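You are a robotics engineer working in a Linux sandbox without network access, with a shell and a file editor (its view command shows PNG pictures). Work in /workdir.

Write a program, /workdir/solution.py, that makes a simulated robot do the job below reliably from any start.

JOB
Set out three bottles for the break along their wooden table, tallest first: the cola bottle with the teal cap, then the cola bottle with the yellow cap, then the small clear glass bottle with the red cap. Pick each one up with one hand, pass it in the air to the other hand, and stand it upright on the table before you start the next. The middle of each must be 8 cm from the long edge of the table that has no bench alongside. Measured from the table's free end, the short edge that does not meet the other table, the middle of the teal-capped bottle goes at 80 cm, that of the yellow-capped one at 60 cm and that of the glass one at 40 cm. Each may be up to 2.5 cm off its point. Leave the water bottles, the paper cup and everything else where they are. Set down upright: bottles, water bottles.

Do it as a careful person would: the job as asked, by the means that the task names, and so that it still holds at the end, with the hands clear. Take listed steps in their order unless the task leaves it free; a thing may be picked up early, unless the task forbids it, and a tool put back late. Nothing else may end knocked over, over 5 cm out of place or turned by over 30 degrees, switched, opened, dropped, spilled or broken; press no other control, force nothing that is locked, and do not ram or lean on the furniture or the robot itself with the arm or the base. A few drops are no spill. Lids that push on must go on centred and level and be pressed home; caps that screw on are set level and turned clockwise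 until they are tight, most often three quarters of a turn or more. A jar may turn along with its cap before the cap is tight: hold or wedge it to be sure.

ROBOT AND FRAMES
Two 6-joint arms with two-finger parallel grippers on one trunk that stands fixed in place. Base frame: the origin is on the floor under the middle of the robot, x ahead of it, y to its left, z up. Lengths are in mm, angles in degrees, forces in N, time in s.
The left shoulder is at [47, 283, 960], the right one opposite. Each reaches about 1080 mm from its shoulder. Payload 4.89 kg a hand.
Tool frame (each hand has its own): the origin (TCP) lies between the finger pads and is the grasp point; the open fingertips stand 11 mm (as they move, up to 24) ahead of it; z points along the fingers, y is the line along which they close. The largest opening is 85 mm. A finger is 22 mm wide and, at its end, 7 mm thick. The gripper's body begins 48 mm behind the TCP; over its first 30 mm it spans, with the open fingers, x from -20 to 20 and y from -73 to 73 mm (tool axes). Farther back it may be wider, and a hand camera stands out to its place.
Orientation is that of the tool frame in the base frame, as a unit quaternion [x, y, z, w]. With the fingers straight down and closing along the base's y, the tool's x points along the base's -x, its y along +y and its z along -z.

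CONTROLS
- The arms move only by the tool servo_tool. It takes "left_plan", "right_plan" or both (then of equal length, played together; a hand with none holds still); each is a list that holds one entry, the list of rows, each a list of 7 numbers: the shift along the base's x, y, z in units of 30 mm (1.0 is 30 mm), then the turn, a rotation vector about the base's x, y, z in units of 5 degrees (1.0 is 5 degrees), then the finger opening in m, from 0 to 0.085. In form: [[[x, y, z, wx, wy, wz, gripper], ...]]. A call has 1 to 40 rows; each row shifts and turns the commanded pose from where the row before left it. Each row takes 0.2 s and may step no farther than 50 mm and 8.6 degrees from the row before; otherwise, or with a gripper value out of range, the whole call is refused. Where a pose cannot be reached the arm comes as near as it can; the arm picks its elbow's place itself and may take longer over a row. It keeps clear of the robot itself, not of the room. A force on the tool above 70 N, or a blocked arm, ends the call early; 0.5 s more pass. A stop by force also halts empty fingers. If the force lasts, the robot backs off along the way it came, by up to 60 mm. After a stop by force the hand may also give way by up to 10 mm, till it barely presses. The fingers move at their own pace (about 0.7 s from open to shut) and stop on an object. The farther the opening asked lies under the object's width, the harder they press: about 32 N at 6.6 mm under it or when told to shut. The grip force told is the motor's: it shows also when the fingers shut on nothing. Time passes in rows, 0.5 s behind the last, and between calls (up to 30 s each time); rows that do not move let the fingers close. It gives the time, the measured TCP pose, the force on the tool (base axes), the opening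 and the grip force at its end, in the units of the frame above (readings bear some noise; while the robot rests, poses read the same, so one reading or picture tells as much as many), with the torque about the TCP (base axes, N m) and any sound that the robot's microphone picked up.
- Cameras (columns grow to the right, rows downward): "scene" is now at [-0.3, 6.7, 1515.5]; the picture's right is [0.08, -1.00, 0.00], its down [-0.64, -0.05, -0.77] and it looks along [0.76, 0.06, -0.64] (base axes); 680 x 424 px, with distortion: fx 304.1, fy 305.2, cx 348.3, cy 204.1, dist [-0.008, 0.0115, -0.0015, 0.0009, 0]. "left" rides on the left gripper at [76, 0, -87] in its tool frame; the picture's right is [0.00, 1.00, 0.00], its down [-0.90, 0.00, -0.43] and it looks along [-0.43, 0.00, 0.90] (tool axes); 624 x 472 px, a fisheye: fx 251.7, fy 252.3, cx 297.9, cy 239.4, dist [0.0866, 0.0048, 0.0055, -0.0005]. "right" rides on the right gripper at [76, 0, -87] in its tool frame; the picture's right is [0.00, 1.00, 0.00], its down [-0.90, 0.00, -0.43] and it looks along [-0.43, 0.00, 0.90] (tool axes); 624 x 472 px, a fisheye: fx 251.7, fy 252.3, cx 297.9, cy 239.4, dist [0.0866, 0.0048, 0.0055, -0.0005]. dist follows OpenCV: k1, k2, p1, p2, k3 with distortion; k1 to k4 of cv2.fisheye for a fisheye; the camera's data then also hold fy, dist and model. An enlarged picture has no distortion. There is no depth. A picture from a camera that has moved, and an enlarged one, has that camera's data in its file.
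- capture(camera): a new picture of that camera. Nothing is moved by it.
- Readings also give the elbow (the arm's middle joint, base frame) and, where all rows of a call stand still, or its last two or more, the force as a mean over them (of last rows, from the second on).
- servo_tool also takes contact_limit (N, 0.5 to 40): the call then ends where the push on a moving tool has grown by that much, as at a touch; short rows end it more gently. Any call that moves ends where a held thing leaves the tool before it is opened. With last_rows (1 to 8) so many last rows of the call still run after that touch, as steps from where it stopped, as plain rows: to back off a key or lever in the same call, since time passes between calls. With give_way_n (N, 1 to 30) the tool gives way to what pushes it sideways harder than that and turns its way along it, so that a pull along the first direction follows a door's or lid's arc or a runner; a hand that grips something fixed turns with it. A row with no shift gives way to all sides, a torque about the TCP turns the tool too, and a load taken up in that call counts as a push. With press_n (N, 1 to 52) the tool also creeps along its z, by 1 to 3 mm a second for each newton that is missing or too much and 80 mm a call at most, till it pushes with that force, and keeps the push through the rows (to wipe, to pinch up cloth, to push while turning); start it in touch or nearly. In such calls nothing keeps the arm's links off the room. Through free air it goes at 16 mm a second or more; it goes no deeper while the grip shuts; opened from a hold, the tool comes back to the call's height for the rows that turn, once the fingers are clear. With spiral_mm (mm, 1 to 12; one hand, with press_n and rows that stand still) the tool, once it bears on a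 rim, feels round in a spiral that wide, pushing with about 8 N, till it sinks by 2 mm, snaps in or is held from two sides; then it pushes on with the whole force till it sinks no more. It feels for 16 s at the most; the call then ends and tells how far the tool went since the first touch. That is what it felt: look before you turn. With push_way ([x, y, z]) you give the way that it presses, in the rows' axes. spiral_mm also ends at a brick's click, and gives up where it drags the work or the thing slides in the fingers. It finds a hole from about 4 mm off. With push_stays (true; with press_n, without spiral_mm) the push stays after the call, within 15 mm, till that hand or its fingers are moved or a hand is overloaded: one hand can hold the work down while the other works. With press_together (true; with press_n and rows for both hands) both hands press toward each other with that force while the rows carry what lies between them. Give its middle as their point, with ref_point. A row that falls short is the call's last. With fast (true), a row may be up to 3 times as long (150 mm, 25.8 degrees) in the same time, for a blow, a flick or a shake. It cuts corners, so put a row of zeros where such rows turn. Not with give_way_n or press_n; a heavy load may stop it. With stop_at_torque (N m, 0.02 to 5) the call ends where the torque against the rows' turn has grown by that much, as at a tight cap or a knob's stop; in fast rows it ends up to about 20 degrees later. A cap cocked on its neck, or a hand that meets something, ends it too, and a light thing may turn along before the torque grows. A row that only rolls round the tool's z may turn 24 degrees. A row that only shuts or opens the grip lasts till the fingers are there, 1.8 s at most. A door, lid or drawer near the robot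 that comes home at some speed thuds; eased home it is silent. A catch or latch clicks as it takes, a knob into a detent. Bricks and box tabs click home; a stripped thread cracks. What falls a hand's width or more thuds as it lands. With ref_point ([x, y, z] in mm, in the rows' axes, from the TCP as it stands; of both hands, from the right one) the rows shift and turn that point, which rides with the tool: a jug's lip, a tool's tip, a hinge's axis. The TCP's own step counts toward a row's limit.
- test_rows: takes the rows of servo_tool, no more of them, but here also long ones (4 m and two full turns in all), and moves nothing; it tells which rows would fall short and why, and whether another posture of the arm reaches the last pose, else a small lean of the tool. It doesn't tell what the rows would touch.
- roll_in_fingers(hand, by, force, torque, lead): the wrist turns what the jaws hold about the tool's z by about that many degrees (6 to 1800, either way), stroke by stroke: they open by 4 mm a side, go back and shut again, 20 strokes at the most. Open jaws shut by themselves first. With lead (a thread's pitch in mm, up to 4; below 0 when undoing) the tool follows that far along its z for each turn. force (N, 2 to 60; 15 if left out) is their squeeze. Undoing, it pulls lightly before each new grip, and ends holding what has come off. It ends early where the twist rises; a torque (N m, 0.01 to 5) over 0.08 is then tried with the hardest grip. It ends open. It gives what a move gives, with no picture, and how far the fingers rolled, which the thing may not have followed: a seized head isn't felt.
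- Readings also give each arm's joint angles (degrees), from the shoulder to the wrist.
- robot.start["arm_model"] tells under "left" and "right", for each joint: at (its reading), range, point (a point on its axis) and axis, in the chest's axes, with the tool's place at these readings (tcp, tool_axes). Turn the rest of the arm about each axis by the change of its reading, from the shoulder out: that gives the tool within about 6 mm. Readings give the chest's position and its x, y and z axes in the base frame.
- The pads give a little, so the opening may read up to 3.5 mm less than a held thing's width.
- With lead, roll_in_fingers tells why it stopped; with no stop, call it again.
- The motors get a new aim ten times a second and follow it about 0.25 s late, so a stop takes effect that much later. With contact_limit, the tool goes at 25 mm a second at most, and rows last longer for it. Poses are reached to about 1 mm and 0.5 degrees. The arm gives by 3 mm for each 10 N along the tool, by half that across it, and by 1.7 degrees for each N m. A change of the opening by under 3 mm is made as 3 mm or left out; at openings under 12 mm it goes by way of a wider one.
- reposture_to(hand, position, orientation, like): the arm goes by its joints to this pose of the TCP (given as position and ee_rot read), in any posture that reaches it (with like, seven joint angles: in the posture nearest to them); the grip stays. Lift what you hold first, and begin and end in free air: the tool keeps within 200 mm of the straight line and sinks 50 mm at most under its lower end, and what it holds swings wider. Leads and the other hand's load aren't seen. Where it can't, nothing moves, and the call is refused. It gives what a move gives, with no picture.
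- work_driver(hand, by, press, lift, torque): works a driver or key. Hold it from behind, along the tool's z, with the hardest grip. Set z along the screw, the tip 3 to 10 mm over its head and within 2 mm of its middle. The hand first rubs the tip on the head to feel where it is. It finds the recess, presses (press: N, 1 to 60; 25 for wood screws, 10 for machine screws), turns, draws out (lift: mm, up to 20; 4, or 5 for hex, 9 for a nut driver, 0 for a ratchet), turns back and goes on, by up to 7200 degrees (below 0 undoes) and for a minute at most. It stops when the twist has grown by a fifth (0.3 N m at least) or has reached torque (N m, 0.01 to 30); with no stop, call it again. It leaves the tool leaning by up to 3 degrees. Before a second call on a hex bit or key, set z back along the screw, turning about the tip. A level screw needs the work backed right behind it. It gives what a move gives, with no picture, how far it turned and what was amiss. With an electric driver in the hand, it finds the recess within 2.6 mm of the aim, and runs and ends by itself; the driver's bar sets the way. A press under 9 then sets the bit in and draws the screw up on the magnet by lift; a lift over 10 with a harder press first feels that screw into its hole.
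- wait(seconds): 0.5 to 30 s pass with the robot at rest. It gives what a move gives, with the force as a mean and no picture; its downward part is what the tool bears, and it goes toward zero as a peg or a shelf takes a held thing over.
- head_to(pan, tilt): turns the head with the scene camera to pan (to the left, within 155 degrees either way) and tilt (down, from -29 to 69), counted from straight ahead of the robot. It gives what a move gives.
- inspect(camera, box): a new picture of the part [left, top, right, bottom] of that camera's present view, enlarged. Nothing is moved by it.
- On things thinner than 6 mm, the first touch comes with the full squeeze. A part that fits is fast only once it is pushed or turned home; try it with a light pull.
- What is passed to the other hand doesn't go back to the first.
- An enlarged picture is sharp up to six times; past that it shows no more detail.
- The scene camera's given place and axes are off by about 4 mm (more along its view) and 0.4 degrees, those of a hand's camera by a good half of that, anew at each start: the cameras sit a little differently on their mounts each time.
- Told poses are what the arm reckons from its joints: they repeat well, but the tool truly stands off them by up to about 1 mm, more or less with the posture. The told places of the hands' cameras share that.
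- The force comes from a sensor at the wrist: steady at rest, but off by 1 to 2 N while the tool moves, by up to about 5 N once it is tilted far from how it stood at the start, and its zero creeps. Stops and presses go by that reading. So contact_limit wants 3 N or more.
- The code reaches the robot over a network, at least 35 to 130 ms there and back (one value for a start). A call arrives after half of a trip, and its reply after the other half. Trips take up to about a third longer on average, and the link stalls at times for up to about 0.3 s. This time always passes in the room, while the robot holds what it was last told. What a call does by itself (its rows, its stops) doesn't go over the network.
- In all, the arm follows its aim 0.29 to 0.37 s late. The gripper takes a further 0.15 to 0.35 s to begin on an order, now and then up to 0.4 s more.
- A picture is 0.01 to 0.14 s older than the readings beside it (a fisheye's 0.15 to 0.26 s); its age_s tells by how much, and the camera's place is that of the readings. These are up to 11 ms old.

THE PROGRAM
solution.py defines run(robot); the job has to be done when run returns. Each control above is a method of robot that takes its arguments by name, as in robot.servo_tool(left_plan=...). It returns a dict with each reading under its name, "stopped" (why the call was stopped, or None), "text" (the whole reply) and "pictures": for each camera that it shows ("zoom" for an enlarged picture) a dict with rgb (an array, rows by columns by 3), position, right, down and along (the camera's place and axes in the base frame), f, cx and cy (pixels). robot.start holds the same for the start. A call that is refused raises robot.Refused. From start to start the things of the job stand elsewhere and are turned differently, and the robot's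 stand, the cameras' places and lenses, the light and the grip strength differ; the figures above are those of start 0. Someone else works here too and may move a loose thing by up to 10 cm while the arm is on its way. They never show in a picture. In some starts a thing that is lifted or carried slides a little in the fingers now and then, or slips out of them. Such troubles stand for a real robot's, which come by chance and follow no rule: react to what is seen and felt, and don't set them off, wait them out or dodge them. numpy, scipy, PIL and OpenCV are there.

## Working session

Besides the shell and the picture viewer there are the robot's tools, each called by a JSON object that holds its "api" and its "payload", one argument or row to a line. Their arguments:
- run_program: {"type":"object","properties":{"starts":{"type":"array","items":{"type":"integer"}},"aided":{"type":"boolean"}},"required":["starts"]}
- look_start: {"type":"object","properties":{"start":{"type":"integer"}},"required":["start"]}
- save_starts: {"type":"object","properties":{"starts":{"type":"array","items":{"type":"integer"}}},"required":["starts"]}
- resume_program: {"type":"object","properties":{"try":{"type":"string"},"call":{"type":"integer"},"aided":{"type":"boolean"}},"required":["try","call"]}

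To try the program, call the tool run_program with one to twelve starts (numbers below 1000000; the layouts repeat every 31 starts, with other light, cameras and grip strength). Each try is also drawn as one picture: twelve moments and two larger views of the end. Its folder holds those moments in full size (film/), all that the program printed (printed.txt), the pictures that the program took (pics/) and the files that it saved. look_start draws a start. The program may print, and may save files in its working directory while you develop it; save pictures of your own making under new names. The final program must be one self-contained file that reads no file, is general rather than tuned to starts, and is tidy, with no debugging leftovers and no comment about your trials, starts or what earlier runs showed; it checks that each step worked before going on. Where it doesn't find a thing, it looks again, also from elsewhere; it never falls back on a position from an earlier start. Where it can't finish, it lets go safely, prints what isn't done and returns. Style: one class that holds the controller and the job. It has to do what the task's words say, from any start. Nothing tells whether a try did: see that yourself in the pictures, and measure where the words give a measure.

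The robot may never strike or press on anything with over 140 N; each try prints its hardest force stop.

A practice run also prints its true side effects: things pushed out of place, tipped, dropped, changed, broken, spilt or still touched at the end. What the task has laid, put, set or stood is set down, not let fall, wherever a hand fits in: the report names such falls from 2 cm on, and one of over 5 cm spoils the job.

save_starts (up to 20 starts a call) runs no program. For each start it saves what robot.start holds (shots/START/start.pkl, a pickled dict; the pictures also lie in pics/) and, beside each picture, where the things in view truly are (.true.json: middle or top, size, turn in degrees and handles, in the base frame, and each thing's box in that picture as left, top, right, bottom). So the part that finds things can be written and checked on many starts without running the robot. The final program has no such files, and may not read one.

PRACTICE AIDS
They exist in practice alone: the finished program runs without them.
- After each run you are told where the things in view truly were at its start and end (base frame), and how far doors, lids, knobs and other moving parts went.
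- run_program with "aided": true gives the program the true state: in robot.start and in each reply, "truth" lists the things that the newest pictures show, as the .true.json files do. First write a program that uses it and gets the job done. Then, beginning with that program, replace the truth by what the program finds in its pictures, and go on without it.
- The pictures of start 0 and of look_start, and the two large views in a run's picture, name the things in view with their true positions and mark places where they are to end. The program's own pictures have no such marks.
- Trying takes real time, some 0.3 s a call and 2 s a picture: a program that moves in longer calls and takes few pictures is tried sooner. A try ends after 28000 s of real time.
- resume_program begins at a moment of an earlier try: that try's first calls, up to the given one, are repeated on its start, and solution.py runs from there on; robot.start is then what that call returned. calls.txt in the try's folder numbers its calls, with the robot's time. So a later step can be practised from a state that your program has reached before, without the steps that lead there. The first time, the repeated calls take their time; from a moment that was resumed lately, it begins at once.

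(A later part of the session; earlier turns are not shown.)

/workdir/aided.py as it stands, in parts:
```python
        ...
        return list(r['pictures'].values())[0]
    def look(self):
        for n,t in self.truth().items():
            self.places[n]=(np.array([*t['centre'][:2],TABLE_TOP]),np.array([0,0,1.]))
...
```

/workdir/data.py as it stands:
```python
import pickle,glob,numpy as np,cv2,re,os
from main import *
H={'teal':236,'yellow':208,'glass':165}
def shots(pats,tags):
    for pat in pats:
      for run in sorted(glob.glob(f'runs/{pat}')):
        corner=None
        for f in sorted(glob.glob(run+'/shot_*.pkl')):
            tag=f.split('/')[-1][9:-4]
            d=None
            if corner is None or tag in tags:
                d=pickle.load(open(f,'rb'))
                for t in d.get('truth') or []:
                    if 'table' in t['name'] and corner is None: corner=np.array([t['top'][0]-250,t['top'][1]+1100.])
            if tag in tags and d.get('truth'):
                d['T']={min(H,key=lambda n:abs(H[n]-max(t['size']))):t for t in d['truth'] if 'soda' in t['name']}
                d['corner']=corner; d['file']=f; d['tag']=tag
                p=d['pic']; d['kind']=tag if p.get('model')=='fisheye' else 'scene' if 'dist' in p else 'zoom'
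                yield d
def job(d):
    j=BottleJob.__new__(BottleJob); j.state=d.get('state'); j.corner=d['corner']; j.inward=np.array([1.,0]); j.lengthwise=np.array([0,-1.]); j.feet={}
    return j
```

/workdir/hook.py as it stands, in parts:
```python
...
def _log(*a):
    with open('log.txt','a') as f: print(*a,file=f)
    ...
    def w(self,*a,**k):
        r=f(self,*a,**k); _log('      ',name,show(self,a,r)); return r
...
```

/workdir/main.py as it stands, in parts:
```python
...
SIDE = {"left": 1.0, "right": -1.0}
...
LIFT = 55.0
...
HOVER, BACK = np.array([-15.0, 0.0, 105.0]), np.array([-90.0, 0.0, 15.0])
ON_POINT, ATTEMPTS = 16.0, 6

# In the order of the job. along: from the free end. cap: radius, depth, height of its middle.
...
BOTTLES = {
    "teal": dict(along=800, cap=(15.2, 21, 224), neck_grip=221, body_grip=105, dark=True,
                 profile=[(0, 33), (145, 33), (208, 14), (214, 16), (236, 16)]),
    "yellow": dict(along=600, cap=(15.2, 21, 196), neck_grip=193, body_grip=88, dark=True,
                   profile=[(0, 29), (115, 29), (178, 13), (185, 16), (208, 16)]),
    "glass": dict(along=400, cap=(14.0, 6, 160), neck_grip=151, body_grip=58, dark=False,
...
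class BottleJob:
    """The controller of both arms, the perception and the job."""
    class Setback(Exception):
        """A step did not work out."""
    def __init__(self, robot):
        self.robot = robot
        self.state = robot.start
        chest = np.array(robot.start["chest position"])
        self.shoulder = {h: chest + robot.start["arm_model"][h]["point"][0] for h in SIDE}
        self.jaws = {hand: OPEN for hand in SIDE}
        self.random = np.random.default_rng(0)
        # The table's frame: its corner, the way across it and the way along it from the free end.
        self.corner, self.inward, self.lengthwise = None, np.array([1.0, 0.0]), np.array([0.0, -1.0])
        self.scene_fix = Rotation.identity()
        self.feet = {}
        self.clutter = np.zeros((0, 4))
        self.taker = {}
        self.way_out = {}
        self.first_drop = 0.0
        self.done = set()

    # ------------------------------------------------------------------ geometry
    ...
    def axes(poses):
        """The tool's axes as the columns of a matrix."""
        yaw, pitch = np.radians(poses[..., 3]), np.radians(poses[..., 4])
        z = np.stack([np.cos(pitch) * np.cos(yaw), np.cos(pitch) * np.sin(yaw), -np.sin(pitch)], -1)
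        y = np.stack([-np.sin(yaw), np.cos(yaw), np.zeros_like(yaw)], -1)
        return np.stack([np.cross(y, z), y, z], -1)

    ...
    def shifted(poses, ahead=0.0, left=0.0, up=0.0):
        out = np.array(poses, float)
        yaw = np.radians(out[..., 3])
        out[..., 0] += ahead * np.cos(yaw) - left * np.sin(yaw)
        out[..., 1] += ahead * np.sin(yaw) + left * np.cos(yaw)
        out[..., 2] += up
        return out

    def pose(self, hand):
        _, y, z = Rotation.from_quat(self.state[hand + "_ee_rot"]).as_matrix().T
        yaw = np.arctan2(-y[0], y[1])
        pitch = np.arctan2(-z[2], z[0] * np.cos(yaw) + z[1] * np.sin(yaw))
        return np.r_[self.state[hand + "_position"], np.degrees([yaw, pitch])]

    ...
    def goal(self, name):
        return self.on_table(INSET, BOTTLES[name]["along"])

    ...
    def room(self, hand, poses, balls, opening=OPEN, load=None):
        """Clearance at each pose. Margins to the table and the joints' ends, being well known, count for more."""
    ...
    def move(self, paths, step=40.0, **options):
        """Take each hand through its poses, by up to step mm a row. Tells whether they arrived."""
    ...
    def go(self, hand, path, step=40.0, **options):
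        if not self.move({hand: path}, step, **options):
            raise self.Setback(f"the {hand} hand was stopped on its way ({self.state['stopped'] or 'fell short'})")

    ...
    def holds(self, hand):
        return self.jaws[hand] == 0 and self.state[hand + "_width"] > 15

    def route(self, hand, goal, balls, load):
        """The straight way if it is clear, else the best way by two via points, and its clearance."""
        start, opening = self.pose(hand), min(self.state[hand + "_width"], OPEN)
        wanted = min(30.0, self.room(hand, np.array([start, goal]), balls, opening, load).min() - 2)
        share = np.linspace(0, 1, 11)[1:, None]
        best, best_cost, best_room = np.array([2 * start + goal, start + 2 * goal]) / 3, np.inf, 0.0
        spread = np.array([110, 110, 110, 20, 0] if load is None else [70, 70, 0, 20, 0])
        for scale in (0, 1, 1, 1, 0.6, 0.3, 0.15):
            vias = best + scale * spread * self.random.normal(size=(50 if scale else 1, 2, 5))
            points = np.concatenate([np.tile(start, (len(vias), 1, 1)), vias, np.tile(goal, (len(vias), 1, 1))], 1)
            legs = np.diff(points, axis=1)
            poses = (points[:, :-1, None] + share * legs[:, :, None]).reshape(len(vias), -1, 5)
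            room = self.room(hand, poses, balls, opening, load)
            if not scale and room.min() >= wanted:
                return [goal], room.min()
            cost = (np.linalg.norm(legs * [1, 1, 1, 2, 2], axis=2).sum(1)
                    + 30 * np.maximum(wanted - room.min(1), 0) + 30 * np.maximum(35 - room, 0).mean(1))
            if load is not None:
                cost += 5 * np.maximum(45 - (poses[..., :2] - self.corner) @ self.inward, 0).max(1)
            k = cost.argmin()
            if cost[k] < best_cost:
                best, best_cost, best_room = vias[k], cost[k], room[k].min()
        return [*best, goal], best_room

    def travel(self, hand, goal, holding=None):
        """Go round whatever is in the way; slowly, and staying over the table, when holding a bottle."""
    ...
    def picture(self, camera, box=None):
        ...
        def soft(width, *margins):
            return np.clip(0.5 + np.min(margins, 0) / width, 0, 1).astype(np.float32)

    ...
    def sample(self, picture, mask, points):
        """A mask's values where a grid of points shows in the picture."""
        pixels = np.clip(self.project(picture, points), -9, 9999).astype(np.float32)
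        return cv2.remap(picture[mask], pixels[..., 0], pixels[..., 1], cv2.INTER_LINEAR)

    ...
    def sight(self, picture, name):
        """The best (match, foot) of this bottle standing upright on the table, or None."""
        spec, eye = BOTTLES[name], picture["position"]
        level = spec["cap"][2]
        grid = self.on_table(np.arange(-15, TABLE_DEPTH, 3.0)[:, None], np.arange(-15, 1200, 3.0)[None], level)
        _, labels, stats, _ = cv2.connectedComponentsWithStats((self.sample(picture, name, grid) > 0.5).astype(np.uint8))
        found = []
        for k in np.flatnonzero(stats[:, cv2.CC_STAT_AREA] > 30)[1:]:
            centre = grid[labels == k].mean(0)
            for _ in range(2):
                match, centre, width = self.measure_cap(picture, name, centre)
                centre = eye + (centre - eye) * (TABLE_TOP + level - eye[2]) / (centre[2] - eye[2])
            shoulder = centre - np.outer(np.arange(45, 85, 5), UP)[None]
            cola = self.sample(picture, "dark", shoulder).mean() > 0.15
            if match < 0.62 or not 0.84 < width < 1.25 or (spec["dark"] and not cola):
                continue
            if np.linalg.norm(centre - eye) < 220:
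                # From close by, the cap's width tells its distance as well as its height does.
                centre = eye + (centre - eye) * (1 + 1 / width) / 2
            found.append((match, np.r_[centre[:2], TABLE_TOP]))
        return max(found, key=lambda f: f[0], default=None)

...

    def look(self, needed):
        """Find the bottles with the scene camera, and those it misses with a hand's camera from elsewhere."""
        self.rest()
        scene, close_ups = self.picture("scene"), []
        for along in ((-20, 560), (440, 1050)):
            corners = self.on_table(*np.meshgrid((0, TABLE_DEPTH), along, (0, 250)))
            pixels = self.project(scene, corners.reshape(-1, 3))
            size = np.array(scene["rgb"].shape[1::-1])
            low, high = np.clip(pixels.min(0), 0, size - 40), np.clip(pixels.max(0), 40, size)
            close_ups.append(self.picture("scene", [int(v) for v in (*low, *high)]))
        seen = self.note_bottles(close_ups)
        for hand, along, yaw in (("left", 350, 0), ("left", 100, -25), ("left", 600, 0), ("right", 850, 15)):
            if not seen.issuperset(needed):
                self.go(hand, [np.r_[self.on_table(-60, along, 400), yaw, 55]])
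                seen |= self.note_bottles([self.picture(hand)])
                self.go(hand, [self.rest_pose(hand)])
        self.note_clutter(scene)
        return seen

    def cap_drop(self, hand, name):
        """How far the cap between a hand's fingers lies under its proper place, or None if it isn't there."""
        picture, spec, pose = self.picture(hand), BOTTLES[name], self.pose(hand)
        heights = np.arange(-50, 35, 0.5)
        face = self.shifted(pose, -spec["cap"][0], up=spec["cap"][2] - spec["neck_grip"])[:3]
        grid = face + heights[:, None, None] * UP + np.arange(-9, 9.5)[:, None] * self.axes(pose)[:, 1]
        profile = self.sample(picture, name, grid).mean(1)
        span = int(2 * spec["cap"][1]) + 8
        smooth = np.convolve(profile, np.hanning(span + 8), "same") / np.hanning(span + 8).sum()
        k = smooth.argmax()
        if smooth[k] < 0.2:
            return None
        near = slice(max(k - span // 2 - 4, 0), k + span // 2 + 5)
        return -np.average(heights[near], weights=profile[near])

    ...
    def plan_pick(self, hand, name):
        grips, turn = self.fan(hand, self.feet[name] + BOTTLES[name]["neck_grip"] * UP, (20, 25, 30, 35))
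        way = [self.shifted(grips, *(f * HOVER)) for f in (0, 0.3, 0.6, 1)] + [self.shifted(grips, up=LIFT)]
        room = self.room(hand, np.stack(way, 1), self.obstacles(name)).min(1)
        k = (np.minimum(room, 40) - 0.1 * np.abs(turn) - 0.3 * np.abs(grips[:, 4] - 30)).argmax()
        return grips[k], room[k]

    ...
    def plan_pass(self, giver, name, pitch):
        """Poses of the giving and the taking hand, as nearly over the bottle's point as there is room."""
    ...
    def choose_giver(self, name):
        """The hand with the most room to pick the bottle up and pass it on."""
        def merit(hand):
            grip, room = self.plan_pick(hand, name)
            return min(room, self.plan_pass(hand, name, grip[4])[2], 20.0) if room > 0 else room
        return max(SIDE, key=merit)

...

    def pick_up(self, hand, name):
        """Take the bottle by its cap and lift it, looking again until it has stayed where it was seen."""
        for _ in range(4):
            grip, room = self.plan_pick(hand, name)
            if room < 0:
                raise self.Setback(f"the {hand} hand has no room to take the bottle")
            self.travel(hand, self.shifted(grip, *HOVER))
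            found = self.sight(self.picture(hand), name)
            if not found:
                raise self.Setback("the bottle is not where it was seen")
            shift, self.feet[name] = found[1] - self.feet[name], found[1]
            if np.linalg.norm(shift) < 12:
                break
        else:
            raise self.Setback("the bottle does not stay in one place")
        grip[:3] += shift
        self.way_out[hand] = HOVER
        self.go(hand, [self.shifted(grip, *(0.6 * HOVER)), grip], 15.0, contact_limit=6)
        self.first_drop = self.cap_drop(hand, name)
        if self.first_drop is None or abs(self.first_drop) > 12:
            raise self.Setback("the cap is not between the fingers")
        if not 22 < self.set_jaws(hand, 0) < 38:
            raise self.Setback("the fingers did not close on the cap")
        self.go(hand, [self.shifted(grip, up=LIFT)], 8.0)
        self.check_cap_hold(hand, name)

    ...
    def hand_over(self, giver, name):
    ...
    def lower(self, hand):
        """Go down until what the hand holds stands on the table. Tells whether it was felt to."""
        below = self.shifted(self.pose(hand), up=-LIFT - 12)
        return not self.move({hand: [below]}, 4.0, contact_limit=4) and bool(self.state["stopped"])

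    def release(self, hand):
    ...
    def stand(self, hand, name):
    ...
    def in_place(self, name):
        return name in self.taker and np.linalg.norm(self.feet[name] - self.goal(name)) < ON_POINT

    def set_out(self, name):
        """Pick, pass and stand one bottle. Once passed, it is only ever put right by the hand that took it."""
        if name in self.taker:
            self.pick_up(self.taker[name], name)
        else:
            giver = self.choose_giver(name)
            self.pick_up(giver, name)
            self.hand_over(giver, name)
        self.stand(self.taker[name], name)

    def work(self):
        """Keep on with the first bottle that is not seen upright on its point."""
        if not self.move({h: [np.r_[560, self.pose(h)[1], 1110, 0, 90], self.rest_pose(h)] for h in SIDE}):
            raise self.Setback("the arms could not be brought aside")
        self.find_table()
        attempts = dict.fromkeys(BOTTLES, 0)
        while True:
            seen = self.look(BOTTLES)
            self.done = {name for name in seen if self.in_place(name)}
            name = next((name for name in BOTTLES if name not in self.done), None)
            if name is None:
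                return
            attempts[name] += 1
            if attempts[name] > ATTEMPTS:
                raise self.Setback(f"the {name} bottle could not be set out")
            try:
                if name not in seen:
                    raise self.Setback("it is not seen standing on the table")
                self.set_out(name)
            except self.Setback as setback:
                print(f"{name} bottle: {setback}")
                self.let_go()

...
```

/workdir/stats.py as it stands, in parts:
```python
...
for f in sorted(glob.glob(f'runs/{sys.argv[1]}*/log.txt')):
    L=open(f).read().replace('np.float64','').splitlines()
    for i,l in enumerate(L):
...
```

View /workdir/pics/v.png

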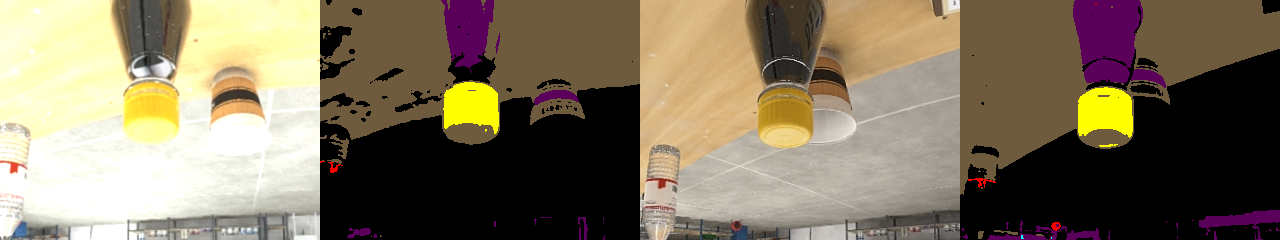

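```bash
cd /workdir && python3 - <<'E'
s=open('main.py').read()
def rep(old,new):
    global s
    assert s.count(old)==1, old
    s=s.replace(old,new)
rep("match < 0.62","match < 0.55")
# second viewpoint
rep('''    def pick_up(self, hand, name):
''','''    def look_close(self, hand, name, grip):
        """The bottle's foot as the hand's camera sees it from over the grip, or else from farther off."""
        for view in (HOVER, HOVER + [-50, 0, 60], HOVER + [-80, 50 * SIDE[hand], 10]):
            self.travel(hand, self.shifted(grip, *view))
            found = self.sight(self.picture(hand), name)
            if found:
                return found[1]
        raise self.Setback("the bottle is not where it was seen")

    def pick_up(self, hand, name):
''')
rep('''            self.travel(hand, self.shifted(grip, *HOVER))
            found = self.sight(self.picture(hand), name)
            if not found:
                raise self.Setback("the bottle is not where it was seen")
            shift, self.feet[name] = found[1] - self.feet[name], found[1]
''','''            foot = self.look_close(hand, name, grip)
            shift, self.feet[name] = foot - self.feet[name], foot
''')
rep('''        grip[:3] += shift
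''','''        grip[:3] += shift
        self.travel(hand, self.shifted(grip, *HOVER))
''')
rep('''        self.go(hand, [self.shifted(grip, *(0.6 * HOVER)), grip], 15.0, contact_limit=6)''','''        self.go(hand, [grip], 15.0, contact_limit=6)''')
# set-down
rep('''        """Go down until what the hand holds stands on the table. Tells whether it was felt to."""
        below = self.shifted(self.pose(hand), up=-LIFT - 12)
        return not self.move({hand: [below]}, 4.0, contact_limit=4) and bool(self.state["stopped"])
''','''        """Go down until what the hand holds is felt to stand. An early touch is confirmed by a firmer one."""
        below = self.shifted(self.pose(hand), up=-LIFT - 12)
        for limit in (4, 6):
            self.move({hand: [below]}, 4.0, contact_limit=limit)
            if not self.state["stopped"] or not self.holds(hand):
                return False
            if self.pose(hand)[2] < below[2] + 18:
                break
        return True
''')
# leaving a tight spot
rep('''        wanted = min(30.0, self.room(hand, np.array([start, goal]), balls, opening, load).min() - 2)
''','''        ends = self.room(hand, np.array([start, goal]), balls, opening, load)
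        wanted, least = min(30.0, ends.min() - 2), min(0.0, ends[0] - 2)
''')
rep('''        """The straight way if it is clear, else the best way by two via points, and its clearance."""''','''        """The straight way if it is clear, else the best way by two via points, and the clearance it has to spare."""''')
rep("return [goal], room.min()","return [goal], room.min() - least")
rep("return [*best, goal], best_room","return [*best, goal], best_room - least")
# tolerance
rep('''ON_POINT, ATTEMPTS = 16.0, 6
''','''# How far off its point a bottle may look when first stood, and after it has been put right.
ON_POINT, PUT_RIGHT = 15.0, 23.0
ATTEMPTS = 8
''')
rep('''        return name in self.taker and np.linalg.norm(self.feet[name] - self.goal(name)) < ON_POINT
''','''        limit = PUT_RIGHT if name in self.corrected else ON_POINT
        return name in self.taker and np.linalg.norm(self.feet[name] - self.goal(name)) < limit
''')
rep('''            self.pick_up(self.taker[name], name)
        else:
            giver = self.choose_giver(name)
            self.pick_up(giver, name)
            self.hand_over(giver, name)
        self.stand(self.taker[name], name)
''','''            self.pick_up(self.taker[name], name)
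            self.stand(self.taker[name], name)
            self.corrected.add(name)
        else:
            giver = self.choose_giver(name)
            self.pick_up(giver, name)
            self.hand_over(giver, name)
            self.stand(self.taker[name], name)
''')
rep('''        self.done = set()
''','''        self.corrected = set()
        self.done = set()
''')
rep('''    def look(self, needed):''','''    def look(self):''')
rep('''if not seen.issuperset(needed):''','''if len(seen) < len(BOTTLES):''')
rep('''seen = self.look(BOTTLES)''','''seen = self.look()''')
open('main.py','w').write(s)
E
cat > fault.py <<'E'


# ---- development: forced setbacks
_cnt={}
def _n(k): _cnt[k]=_cnt.get(k,0)+1; return _cnt[k]
_set0=BottleJob.set_out
def _set(self,name):
    self._try=_n(name); self._chk=0; _log('      ATTEMPT',name,self._try)
    if self._try==1:
        a=self.random.uniform(0,6.28); d=self.random.uniform(40,100); self.feet[name]=self.feet[name]+[d*np.cos(a),d*np.sin(a),0]; _log('      INJECT belief off',round(d*np.cos(a)),round(d*np.sin(a)))
    return _set0(self,name)
BottleJob.set_out=_set
_chk0=BottleJob.check_cap_hold
def _chk(self,hand,name):
    _chk0(self,hand,name); self._chk+=1
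    if name not in self.taker and self._chk==(3 if _cnt.get((name,'f'),0)==0 else 4) and _cnt.get((name,'f'),0)<2:
        _n((name,'f')); raise self.Setback('injected')
BottleJob.check_cap_hold=_chk
_cg0=BottleJob.choose_giver
def _cg(self,name):
    h=_cg0(self,name)
    if _cnt.get((name,'f'),0)==2 and int(self.corner[1]/50+.5)%2:
        g,r=self.plan_pick('right',name)
        if r>12 and self.plan_pass('right',name,g[4])[2]>12: h='right'
    _log('      GIVER',h); return h
BottleJob.choose_giver=_cg
_ps0=BottleJob.plan_stand
def _ps(self,hand,name,*a):
    e,r=_ps0(self,hand,name,*a)
    if name in self.taker and _n((name,'s'))==1: e=e+[20,15,0,0,0]
    return e,r
BottleJob.plan_stand=_ps
E
cat main.py hook.py fault.py > solution.py; python3 -c "import solution"
```

```text
(no output)
```

{"api": "run_program", "payload": {
  "starts": [47,64,65,66,72,79],
  "aided": true
}}

```text
start 47: the program ran to its end; ended at 627 s after 308 calls; force stops 0; side effects: none; picture: runs/013_start47/film.png
truly, at the start (base frame, mm): soda bottle middle [931.0, 216.0, 876.0], turned 72.0 degrees; far break table top [1030.0, -480.0, 760.0], turned 0.0 degrees; soda bottle middle [989.0, 331.0, 862.0], turned -21.0 degrees; soda water bottle middle [940.0, 441.0, 842.0], turned -157.0 degrees; lid middle [931.0, 216.0, 988.0], turned 72.0 degrees
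truly, at the end (base frame, mm): soda bottle middle [864.0, -181.0, 876.0], turned -39.0 degrees; far break table top [1030.0, -480.0, 760.0], turned 0.0 degrees; soda bottle middle [869.0, 20.0, 862.0], turned -125.0 degrees; soda water bottle middle [866.0, 221.0, 842.0], turned -1.0 degrees
teal bottle: injected
teal bottle: injected
yellow bottle: injected
yellow bottle: injected
glass bottle: injected
glass bottle: injected
glass bottle: the bottle slid in the fingers
All three bottles are set out.

start 64: the program ran to its end; ended at 631 s after 293 calls; force stops 0; side effects: none; picture: runs/013_start64/film.png
truly, at the start (base frame, mm): soda bottle middle [1025.0, 36.0, 876.0], turned -69.0 degrees; far break table top [1030.0, -480.0, 760.0], turned 0.0 degrees; soda bottle middle [1080.0, 251.0, 862.0], turned -116.0 degrees; soda water bottle middle [957.0, 313.0, 842.0], turned 160.0 degrees; lid middle [1080.0, 251.0, 960.0], turned -116.0 degrees
truly, at the end (base frame, mm): soda bottle middle [858.0, -185.0, 876.0], turned 152.0 degrees; far break table top [1030.0, -480.0, 760.0], turned 0.0 degrees; soda bottle middle [859.0, 17.0, 862.0], turned 52.0 degrees; soda water bottle middle [862.0, 218.0, 842.0], turned -37.0 degrees; lid middle [1040.0, -508.0, 1070.0], turned 0.0 degrees
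teal bottle: injected
teal bottle: injected
yellow bottle: injected
yellow bottle: injected
glass bottle: injected
glass bottle: injected
All three bottles are set out.

start 65: the program ran to its end; ended at 616 s after 306 calls; force stops 0; side effects: none; picture: runs/013_start65/film.png
truly, at the start (base frame, mm): soda bottle middle [860.0, 21.0, 876.0], turned -168.0 degrees; far break table top [980.0, -530.0, 760.0], turned 0.0 degrees; soda bottle middle [1047.0, 146.0, 862.0], turned 151.0 degrees; soda water bottle middle [898.0, 231.0, 842.0], turned 80.0 degrees; lid middle [860.0, 21.0, 988.0], turned -168.0 degrees; lid middle [1047.0, 146.0, 960.0], turned 151.0 degrees
truly, at the end (base frame, mm): soda bottle middle [812.0, -236.0, 876.0], turned 132.0 degrees; far break table top [980.0, -530.0, 760.0], turned 0.0 degrees; soda bottle middle [812.0, -38.0, 862.0], turned 57.0 degrees; soda water bottle middle [811.0, 164.0, 842.0], turned 44.0 degrees; lid middle [990.0, -574.0, 1070.0], turned 0.0 degrees; lid middle [812.0, -236.0, 988.0], turned 132.0 degrees; large water bottle middle [990.0, -574.0, 916.0], turned 0.0 degrees
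teal bottle: injected
teal bottle: injected
yellow bottle: injected
yellow bottle: injected
glass bottle: injected
glass bottle: injected
glass bottle: the bottle slid in the fingers
All three bottles are set out.

start 66: the program ran to its end; ended at 654 s after 326 calls; force stops 0; side effects: none; picture: runs/013_start66/film.png
truly, at the start (base frame, mm): soda bottle middle [905.0, -16.0, 876.0], turned 64.0 degrees; far break table top [1030.0, -530.0, 760.0], turned 0.0 degrees; soda bottle middle [1011.0, 51.0, 862.0], turned 22.0 degrees; soda water bottle middle [880.0, 311.0, 842.0], turned 69.0 degrees; lid middle [905.0, -16.0, 988.0], turned 64.0 degrees
truly, at the end (base frame, mm): soda bottle middle [857.0, -229.0, 876.0], turned -31.0 degrees; far break table top [1030.0, -530.0, 760.0], turned 0.0 degrees; soda bottle middle [859.0, -31.0, 862.0], turned 26.0 degrees; soda water bottle middle [858.0, 168.0, 842.0], turned 23.0 degrees
teal bottle: injected
teal bottle: injected
yellow bottle: injected
yellow bottle: injected
glass bottle: injected
glass bottle: the bottle slid in the fingers
glass bottle: injected
glass bottle: the bottle slid in the fingers
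All three bottles are set out.

start 72: the program ran to its end; ended at 596 s after 290 calls; force stops 0; side effects: none; picture: runs/013_start72/film.png
truly, at the start (base frame, mm): soda bottle middle [979.0, 198.0, 876.0], turned -140.0 degrees; far break table top [1080.0, -530.0, 760.0], turned 0.0 degrees; soda bottle middle [1109.0, 227.0, 862.0], turned 61.0 degrees; soda water bottle middle [1040.0, 464.0, 842.0], turned 41.0 degrees; lid middle [979.0, 198.0, 988.0], turned -140.0 degrees; lid middle [1109.0, 227.0, 960.0], turned 61.0 degrees
truly, at the end (base frame, mm): soda bottle middle [907.0, -232.0, 876.0], turned 174.0 degrees; far break table top [1080.0, -530.0, 760.0], turned 0.0 degrees; soda bottle middle [914.0, -35.0, 862.0], turned -22.0 degrees; soda water bottle middle [908.0, 166.0, 842.0], turned -11.0 degrees
teal bottle: injected
teal bottle: injected
yellow bottle: the left hand has no room to take the bottle
yellow bottle: injected
yellow bottle: injected
glass bottle: injected
glass bottle: injected
All three bottles are set out.

start 79: the program ran to its end; ended at 614 s after 289 calls; force stops 0; side effects: none; picture: runs/013_start79/film.png
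truly, at the start (base frame, mm): soda bottle middle [776.0, 67.0, 876.0], turned 87.0 degrees; far break table top [980.0, -480.0, 760.0], turned 0.0 degrees; soda bottle middle [1007.0, 184.0, 862.0], turned -156.0 degrees; soda water bottle middle [801.0, 343.0, 842.0], turned -119.0 degrees; lid middle [776.0, 67.0, 988.0], turned 88.0 degrees
truly, at the end (base frame, mm): soda bottle middle [811.0, -182.0, 876.0], turned -83.0 degrees; far break table top [980.0, -480.0, 760.0], turned 0.0 degrees; soda bottle middle [812.0, 19.0, 862.0], turned 42.0 degrees; soda water bottle middle [812.0, 218.0, 842.0], turned 40.0 degrees; lid middle [990.0, -534.0, 1070.0], turned 0.0 degrees; large water bottle middle [990.0, -534.0, 916.0], turned 0.0 degrees
teal bottle: injected
teal bottle: injected
yellow bottle: injected
yellow bottle: injected
glass bottle: injected
glass bottle: injected
All three bottles are set out.
```

```bash
cd /workdir && cat > slides.py <<'E'
import re,glob,sys,numpy as np
rows=[]
for f in sorted(glob.glob('runs/0*/log.txt')):
    if f[5:8]<sys.argv[1]: continue
    L=[l for l in open(f).read().splitlines() if '|' in l]
    def P(l,n):
        m=re.search(r' ([lr]) \[(.*?)\] w([\d.]+) F(\S+)',l); t=re.search(rf' {n} (-?\d+),(-?\d+),(-?\d+) t(\d+)',l.split('|')[1])
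        return m[1],np.array(eval(m[2]),float),float(m[3]),t and np.array(t.groups(),float)
    for i,l in enumerate(L[:-1]):
        if ('set_jaws<pick_up' in l or '_faulty<set_jaws' in l) and 22<P(l,'t')[2]<34 and P(L[i-1],'t')[2]>80:
            n={981:'t',953:'y',911:'g'}[min((981,953,911),key=lambda z:abs(z-P(l,'t')[1][2]))]
            h,p0,_,t0=P(L[i-1],n); h,p,w,t=P(l,n); _,q,w2,t2=P(L[i+1],n)
            if t is None or t0 is None or t2 is None: continue
            y=np.radians(p[3]); d=t0[:2]-p0[:2]
            rows.append((n,f[5:-8],h,int(p[4]),round(d@[np.cos(y),np.sin(y)]),round(d@[-np.sin(y),np.cos(y)]),int(p[2]),w,w2,int(t[3]),int(q[2]-p[2]-t2[2])))
for n in 'tyg':
    R=[r for r in rows if r[0]==n]; print(n,len(R),'slid',sum(r[-1]>3 for r in R))
R=[r for r in rows if r[0]=='g']
print('name run hand pitch ahead left z w w2 tilt slide')
for r in rows:
    if r[-1]>3: print(r)
print('ok:',[(r[4],r[5],r[7],r[9]) for r in R if r[-1]<=3])
E
python3 slides.py 009; grep -h "cap_drop" runs/013*/log.txt | sed -e 's/np.float64//g' | awk -F'[()]' '{ if ($(NF-2)+0>3) print }'; grep -h GIVER runs/013*/log.txt | sort | uniq -c; grep -h "stopped in" runs/013*/log.txt | grep -v "as much as" | head
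```

```text
t 58 slid 0
y 52 slid 0
g 63 slid 7
name run hand pitch ahead left z w w2 tilt slide
('g', '010_start15', 'l', 30, -3, 1, 911, 29.6, 29.6, 0, 16)
('g', '010_start15', 'l', 30, -4, 0, 911, 29.6, 0.0, 0, 53)
('g', '012_start50', 'l', 30, 2, -3, 912, 29.9, 29.9, 1, 20)
('g', '013_start47', 'l', 30, 2, 1, 910, 29.6, 30.0, 0, 22)
('g', '013_start65', 'r', 30, 4, 2, 911, 30.0, 30.0, 1, 19)
('g', '013_start66', 'l', 30, -5, 1, 910, 30.0, 29.6, 0, 17)
('g', '013_start66', 'r', 30, 0, -2, 911, 29.6, 30.0, 1, 23)
ok: [(-4, -1, 29.9, 0), (-5, 2, 29.9, 0), (-1, 2, 29.7, 0), (-4, 1, 29.6, 0), (2, -3, 29.9, 1), (3, 0, 29.9, 0), (2, 1, 30.0, 0), (5, -1, 29.9, 0), (3, -1, 30.1, 0), (3, -2, 30.0, 1), (5, 1, 29.6, 0), (-2, -2, 29.9, 1), (0, 1, 30.0, 0), (1, -2, 29.9, 0), (-1, -2, 29.9, 0), (0, 0, 30.0, 0), (-1, 2, 30.0, 0), (4, -1, 30.0, 1), (2, 0, 29.6, 0), (-3, 3, 29.9, 1), (-3, 3, 29.6, 1), (0, 0, 29.5, 0), (1, 0, 30.0, 0), (3, 0, 30.1, 0), (-1, 1, 29.7, 0), (-2, 2, 29.5, 1), (0, 0, 30.0, 0), (-2, 1, 30.0, 0), (3, -2, 29.5, 1), (3, 2, 29.9, 1), (-1, -1, 29.6, 1), (7, -2, 29.9, 1), (3, 3, 30.0, 1), (2, 1, 29.6, 0), (1, 0, 29.6, 0), (6, -1, 30.0, 0), (-3, 1, 29.7, 0), (-6, 0, 30.0, 0), (-6, 0, 30.3, 0), (-2, 1, 30.0, 1), (4, 2, 30.0, 1), (3, 2, 30.0, 1), (6, 3, 30.0, 1), (5, 2, 29.6, 1), (-4, -1, 30.0, 0), (-5, 0, 29.6, 0), (0, -1, 29.6, 1), (-4, -1, 30.0, 1), (-2, 0, 29.9, 0), (-4, -2, 29.9, 0), (4, -2, 29.6, 0), (-4, -1, 29.9, 0), (2, -1, 30.0, 1), (0, 0, 30.0, 1), (0, -1, 30.0, 1), (-2, 1, 30.0, 0)]
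       cap_drop (('left', 'glass'), (18.4), (20.5))
       cap_drop (('right', 'glass'), (16.7), (19.9))
       cap_drop (('left', 'glass'), (11.3), (15.7))
       cap_drop (('right', 'glass'), (22.0), (22.8))
     48       GIVER left
     11       GIVER right
```

```bash
cd /workdir && python3 - <<'E'
s=open('main.py').read()
def rep(old,new):
    global s
    assert s.count(old)==1, old
    s=s.replace(old,new)
rep('''            except self.Setback as setback:
''','''            except (self.Setback, self.robot.Refused) as setback:
''')
open('main.py','w').write(s)
E
awk 'length>120{print FILENAME": "FNR": "length}' main.py; python3 -m pyflakes main.py 2>&1 | head; sed -n '/# -* the job/,$p' main.py; sed -n '/def picture/,/def project/p' main.py
```

```text
main.py: 289: 122
main.py: 305: 125
main.py: 426: 121
python3.13: No module named pyflakes
    # ------------------------------------------------------------------ the job

    def look_close(self, hand, name, grip):
        """The bottle's foot as the hand's camera sees it from over the grip, or else from farther off."""
        for view in (HOVER, HOVER + [-50, 0, 60], HOVER + [-80, 50 * SIDE[hand], 10]):
            self.travel(hand, self.shifted(grip, *view))
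            found = self.sight(self.picture(hand), name)
            if found:
                return found[1]
        raise self.Setback("the bottle is not where it was seen")

    def pick_up(self, hand, name):
        """Take the bottle by its cap and lift it, looking again until it has stayed where it was seen."""
        for _ in range(4):
            grip, room = self.plan_pick(hand, name)
            if room < 0:
                raise self.Setback(f"the {hand} hand has no room to take the bottle")
            foot = self.look_close(hand, name, grip)
            shift, self.feet[name] = foot - self.feet[name], foot
            if np.linalg.norm(shift) < 12:
                break
        else:
            raise self.Setback("the bottle does not stay in one place")
        grip[:3] += shift
        self.travel(hand, self.shifted(grip, *HOVER))
        self.way_out[hand] = HOVER
        self.go(hand, [grip], 15.0, contact_limit=6)
        self.first_drop = self.cap_drop(hand, name)
        if self.first_drop is None or abs(self.first_drop) > 12:
            raise self.Setback("the cap is not between the fingers")
        if not 22 < self.set_jaws(hand, 0) < 38:
            raise self.Setback("the fingers did not close on the cap")
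        self.go(hand, [self.shifted(grip, up=LIFT)], 8.0)
        self.check_cap_hold(hand, name)

    def check_cap_hold(self, hand, name):
        """Make sure that the bottle has not slid far in the fingers, and note where it hangs."""
        drop = self.cap_drop(hand, name) if self.holds(hand) else None
        if drop is None or drop - self.first_drop > 10:
            raise self.Setback("the bottle slid in the fingers")
        self.feet[name] = self.pose(hand)[:3] - (BOTTLES[name]["neck_grip"] + drop - self.first_drop) * UP

    def hand_over(self, giver, name):
        spec, taker = BOTTLES[name], OTHER[giver]
        give, take, room = self.plan_pass(giver, name, self.pose(giver)[4])
        if room < 0:
            raise self.Setback("there is no room to pass the bottle")
        self.travel(giver, give, name)
        self.check_cap_hold(giver, name)
        self.travel(taker, self.shifted(take, -90))
        self.check_cap_hold(giver, name)
        take[:3] = self.feet[name] + spec["body_grip"] * UP
        self.way_out[taker] = BACK
        self.go(taker, [self.shifted(take, -60), take], 15.0, contact_limit=6)
        self.check_cap_hold(giver, name)
        width = self.set_jaws(taker, 0)
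        if not -10 < width - 2 * spec["profile"][0][1] < 4 or not self.holds(giver):
            raise self.Setback("the second hand did not get hold of the bottle")
        self.taker[name] = taker
        self.release(giver)
        if not self.holds(taker):
            raise self.Setback("the bottle slipped from the second hand")

    def lower(self, hand):
        """Go down until what the hand holds is felt to stand. An early touch is confirmed by a firmer one."""
        below = self.shifted(self.pose(hand), up=-LIFT - 12)
        for limit in (4, 6):
            self.move({hand: [below]}, 4.0, contact_limit=limit)
            if not self.state["stopped"] or not self.holds(hand):
                return False
            if self.pose(hand)[2] < below[2] + 18:
                break
        return True

    def release(self, hand):
        """Ease the fingers so that the bottle settles between them, open them and draw the hand away."""
        if self.holds(hand):
            self.set_jaws(hand, min(self.state[hand + "_width"] + 7, OPEN), rows=6)
        if self.set_jaws(hand, OPEN) < OPEN - 5:
            raise self.Setback(f"the {hand} hand does not open")
        self.go(hand, [self.shifted(self.pose(hand), *self.way_out.pop(hand))], 20.0)

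    def stand(self, hand, name):
        pose = self.pose(hand)
        height = pose[2] - self.feet[name][2]
        end, room = self.plan_stand(hand, name, height, pose[4], pose[3])
        if room < 0:
            raise self.Setback("there is no room to stand the bottle on its point")
        self.travel(hand, np.r_[end[:2], pose[2], end[3:]], name)
        if not self.holds(hand) or not self.lower(hand):
            raise self.Setback("the bottle did not come down on the table")
        self.feet[name] = self.goal(name)
        self.release(hand)

    def let_go(self):
        """Stand whatever is held on the table and take the hands off it."""
        for hand in sorted(self.way_out, key=lambda h: self.pose(h)[2]):
            if self.holds(hand) and not self.holds(OTHER[hand]):
                self.lower(hand)
            self.release(hand)
        for foot in self.feet.values():
            foot[2] = TABLE_TOP

    def in_place(self, name):
        limit = PUT_RIGHT if name in self.corrected else ON_POINT
        return name in self.taker and np.linalg.norm(self.feet[name] - self.goal(name)) < limit

    def set_out(self, name):
        """Pick, pass and stand one bottle. Once passed, it is only ever put right by the hand that took it."""
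        if name in self.taker:
            self.pick_up(self.taker[name], name)
            self.stand(self.taker[name], name)
            self.corrected.add(name)
        else:
            giver = self.choose_giver(name)
            self.pick_up(giver, name)
            self.hand_over(giver, name)
            self.stand(self.taker[name], name)

    def work(self):
        """Keep on with the first bottle that is not seen upright on its point."""
        if not self.move({h: [np.r_[560, self.pose(h)[1], 1110, 0, 90], self.rest_pose(h)] for h in SIDE}):
            raise self.Setback("the arms could not be brought aside")
        self.find_table()
        attempts = dict.fromkeys(BOTTLES, 0)
        while True:
            seen = self.look()
            self.done = {name for name in seen if self.in_place(name)}
            name = next((name for name in BOTTLES if name not in self.done), None)
            if name is None:
                return
            attempts[name] += 1
            if attempts[name] > ATTEMPTS:
                raise self.Setback(f"the {name} bottle could not be set out")
            try:
                if name not in seen:
                    raise self.Setback("it is not seen standing on the table")
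                self.set_out(name)
            except (self.Setback, self.robot.Refused) as setback:
                print(f"{name} bottle: {setback}")
                self.let_go()

    def run(self):
        try:
            self.work()
        except (self.Setback, self.robot.Refused) as reason:
            print(f"Stopped: {reason}")
            try:
                self.let_go()
                if self.corner is not None:
                    self.rest()
            except (self.Setback, self.robot.Refused) as further:
                print(f"The hands could not be cleared: {further}")
        left = [name for name in BOTTLES if name not in self.done]
        print(f"Not set out: {', '.join(left)}." if left else "All three bottles are set out.")


def run(robot):
    BottleJob(robot).run()
    def picture(self, camera, box=None):
        if box is None:
            picture = dict(self.call("capture", camera=camera)["pictures"][camera])
        else:
            picture = dict(self.call("inspect", camera=camera, box=box)["pictures"]["zoom"])
        if camera == "scene":
            picture.update({axis: self.scene_fix.apply(picture[axis]) for axis in ("right", "down", "along")})
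        return self.classify(picture)

    @staticmethod
    def classify(picture):
        """Add soft masks for wood, cola and the caps. Colours are judged against the room's grey, so a cast drops out."""
        rgb = cv2.GaussianBlur(picture["rgb"].astype(np.float32), (0, 0), 0.7) + 8
        tint, light = np.log(rgb[..., ::2] / rgb[..., 1:2]), rgb.max(2)
        middling, grey = tint[(rgb.min(2) > 45) & (light < 235)][::7], np.zeros(2)
        for spread in (0.25, 0.15, 0.1, 0.1):
            near = np.abs(middling - grey).max(1) < spread
            if near.sum() > 50:
                grey = np.median(middling[near], 0)
        red, blue = (tint - grey).transpose(2, 0, 1)
        pale = np.interp(light, (240, 260), (0.2, 0.11))
        light = light / np.percentile(light, 92)

        def soft(width, *margins):
            return np.clip(0.5 + np.min(margins, 0) / width, 0, 1).astype(np.float32)

        return dict(picture, seen=np.ones(light.shape, np.float32), dark=soft(0.2, 0.42 - light),
                    wood=soft(0.1, red - blue - pale, 0.75 - red + blue, -blue - 0.1, 0.25 - np.abs(red - 0.1), light - 0.3),
                    teal=soft(0.1, -red - 0.25, blue + 0.17, 0.17 - blue, light - 0.12),
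                    yellow=soft(0.1, -blue - 0.45, 0.08 - 0.25 * blue - red, red + 0.1, light - 0.25),
                    glass=soft(0.2, red - 0.42, blue + 0.1 * red + 0.19, light - 0.15))

    @staticmethod
    def project(picture, points):
```

```bash
cd /workdir && python3 - <<'E'
s=open('main.py').read()
def rep(old,new):
    global s
    assert s.count(old)==1, old
    s=s.replace(old,new)
rep('''"""Add soft masks for wood, cola and the caps. Colours are judged against the room's grey, so a cast drops out."""''',
    '''"""Add soft masks for wood, cola and the caps. Colours are judged against the room's grey to undo a cast."""''')
rep('''        pale = np.interp(light, (240, 260), (0.2, 0.11))
''','''        # Wood loses its warmth where it is overexposed.
        warmth, least_warmth = red - blue, np.interp(light, (240, 260), (0.2, 0.11))
''')
rep('''wood=soft(0.1, red - blue - pale, 0.75 - red + blue, -blue - 0.1, 0.25 - np.abs(red - 0.1), light - 0.3),''',
    '''wood=soft(0.1, warmth - least_warmth, 0.75 - warmth, -blue - 0.1, 0.25 - np.abs(red - 0.1),
                              light - 0.3),''')
rep('''        _, labels, stats, _ = cv2.connectedComponentsWithStats((self.sample(picture, name, grid) > 0.5).astype(np.uint8))
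''','''        coloured = (self.sample(picture, name, grid) > 0.5).astype(np.uint8)
        _, labels, stats, _ = cv2.connectedComponentsWithStats(coloured)
''')
rep('''np.arange(-9, 9.5)[:, None] * self.axes(pose)[:, 1]
        profile = self.sample(picture, name, grid).mean(1)
''','''np.arange(-8.5, 9)[:, None] * self.axes(pose)[:, 1]
        # The cap has to show on both sides of the middle between the fingers.
        profile = self.sample(picture, name, grid).reshape(len(heights), 2, -1).mean(2).min(1)
''')
rep('''    def hand_over(self, giver, name):
''','''    def hand_over(self, giver, name):
        """Carry the bottle to the other hand, which takes it round the body while it is off the table."""
''')
rep('''    def stand(self, hand, name):
''','''    def stand(self, hand, name):
        """Bring the held bottle over its point, set it down and take the hand away."""
''')
rep('''        self.taker = {}
        self.way_out = {}
        self.first_drop = 0.0
''','''        # The hand each bottle was passed to, and how each hand that is at a bottle gets clear of it.
        self.taker, self.way_out = {}, {}
        self.first_drop = 0.0
''')
rep('''        self.feet = {}
        self.clutter''','''        # The middle of each bottle's base, and balls (x, y, z, radius) over the other things.
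        self.feet = {}
        self.clutter''')
open('main.py','w').write(s)
E
awk 'length>120{print FILENAME": "FNR": "length}' main.py; python3 seeall.py 009 none dark | cut -c1-200; cat main.py hook.py > solution.py
```

```text
== none
drop glass    229 [0. 0. 0.] [-5.01 -0.87  4.04] [-3.11 -0.92  0.14]
drop teal     216 [0. 0. 0.] [-5.51 -2.2   2.44] [-1.35  0.    1.34]
drop yellow   216 [0. 0. 0.] [-5.83 -1.26  3.48] [-2.07 -0.01  1.04]
hover glass   27 [0.87 0.94 0.95] [-7.26 -1.26  5.34] [-2.3  -0.22  3.05]
hover teal    30 [0.89 0.95 0.96] [-3.99 -0.24  6.15] [-3.71 -0.41  3.65]
hover yellow  24 [0.75 0.95 0.97] [-5.88 -1.92  4.2 ] [-2.53  0.27  3.64]
table         31 [1. 1. 1.] [-2.96  1.7   4.72] [-6.75 -2.54  1.51]
zoom glass    189 [0.78 0.93 0.96] [-2.43  0.52  5.62] [-4.06  0.82  3.54]
zoom teal     189 [0.89 0.95 0.97] [-2.05  3.55  9.53] [-6.71  0.66  5.74]
zoom yellow   189 [0.84 0.93 0.97] [-5.41  1.49  7.75] [-4.83  1.12  4.27]
== dark
hover yellow  24 [0.75 0.95 0.97] [-5.88 -1.71  4.2 ] [-2.58  0.31  3.46]
```

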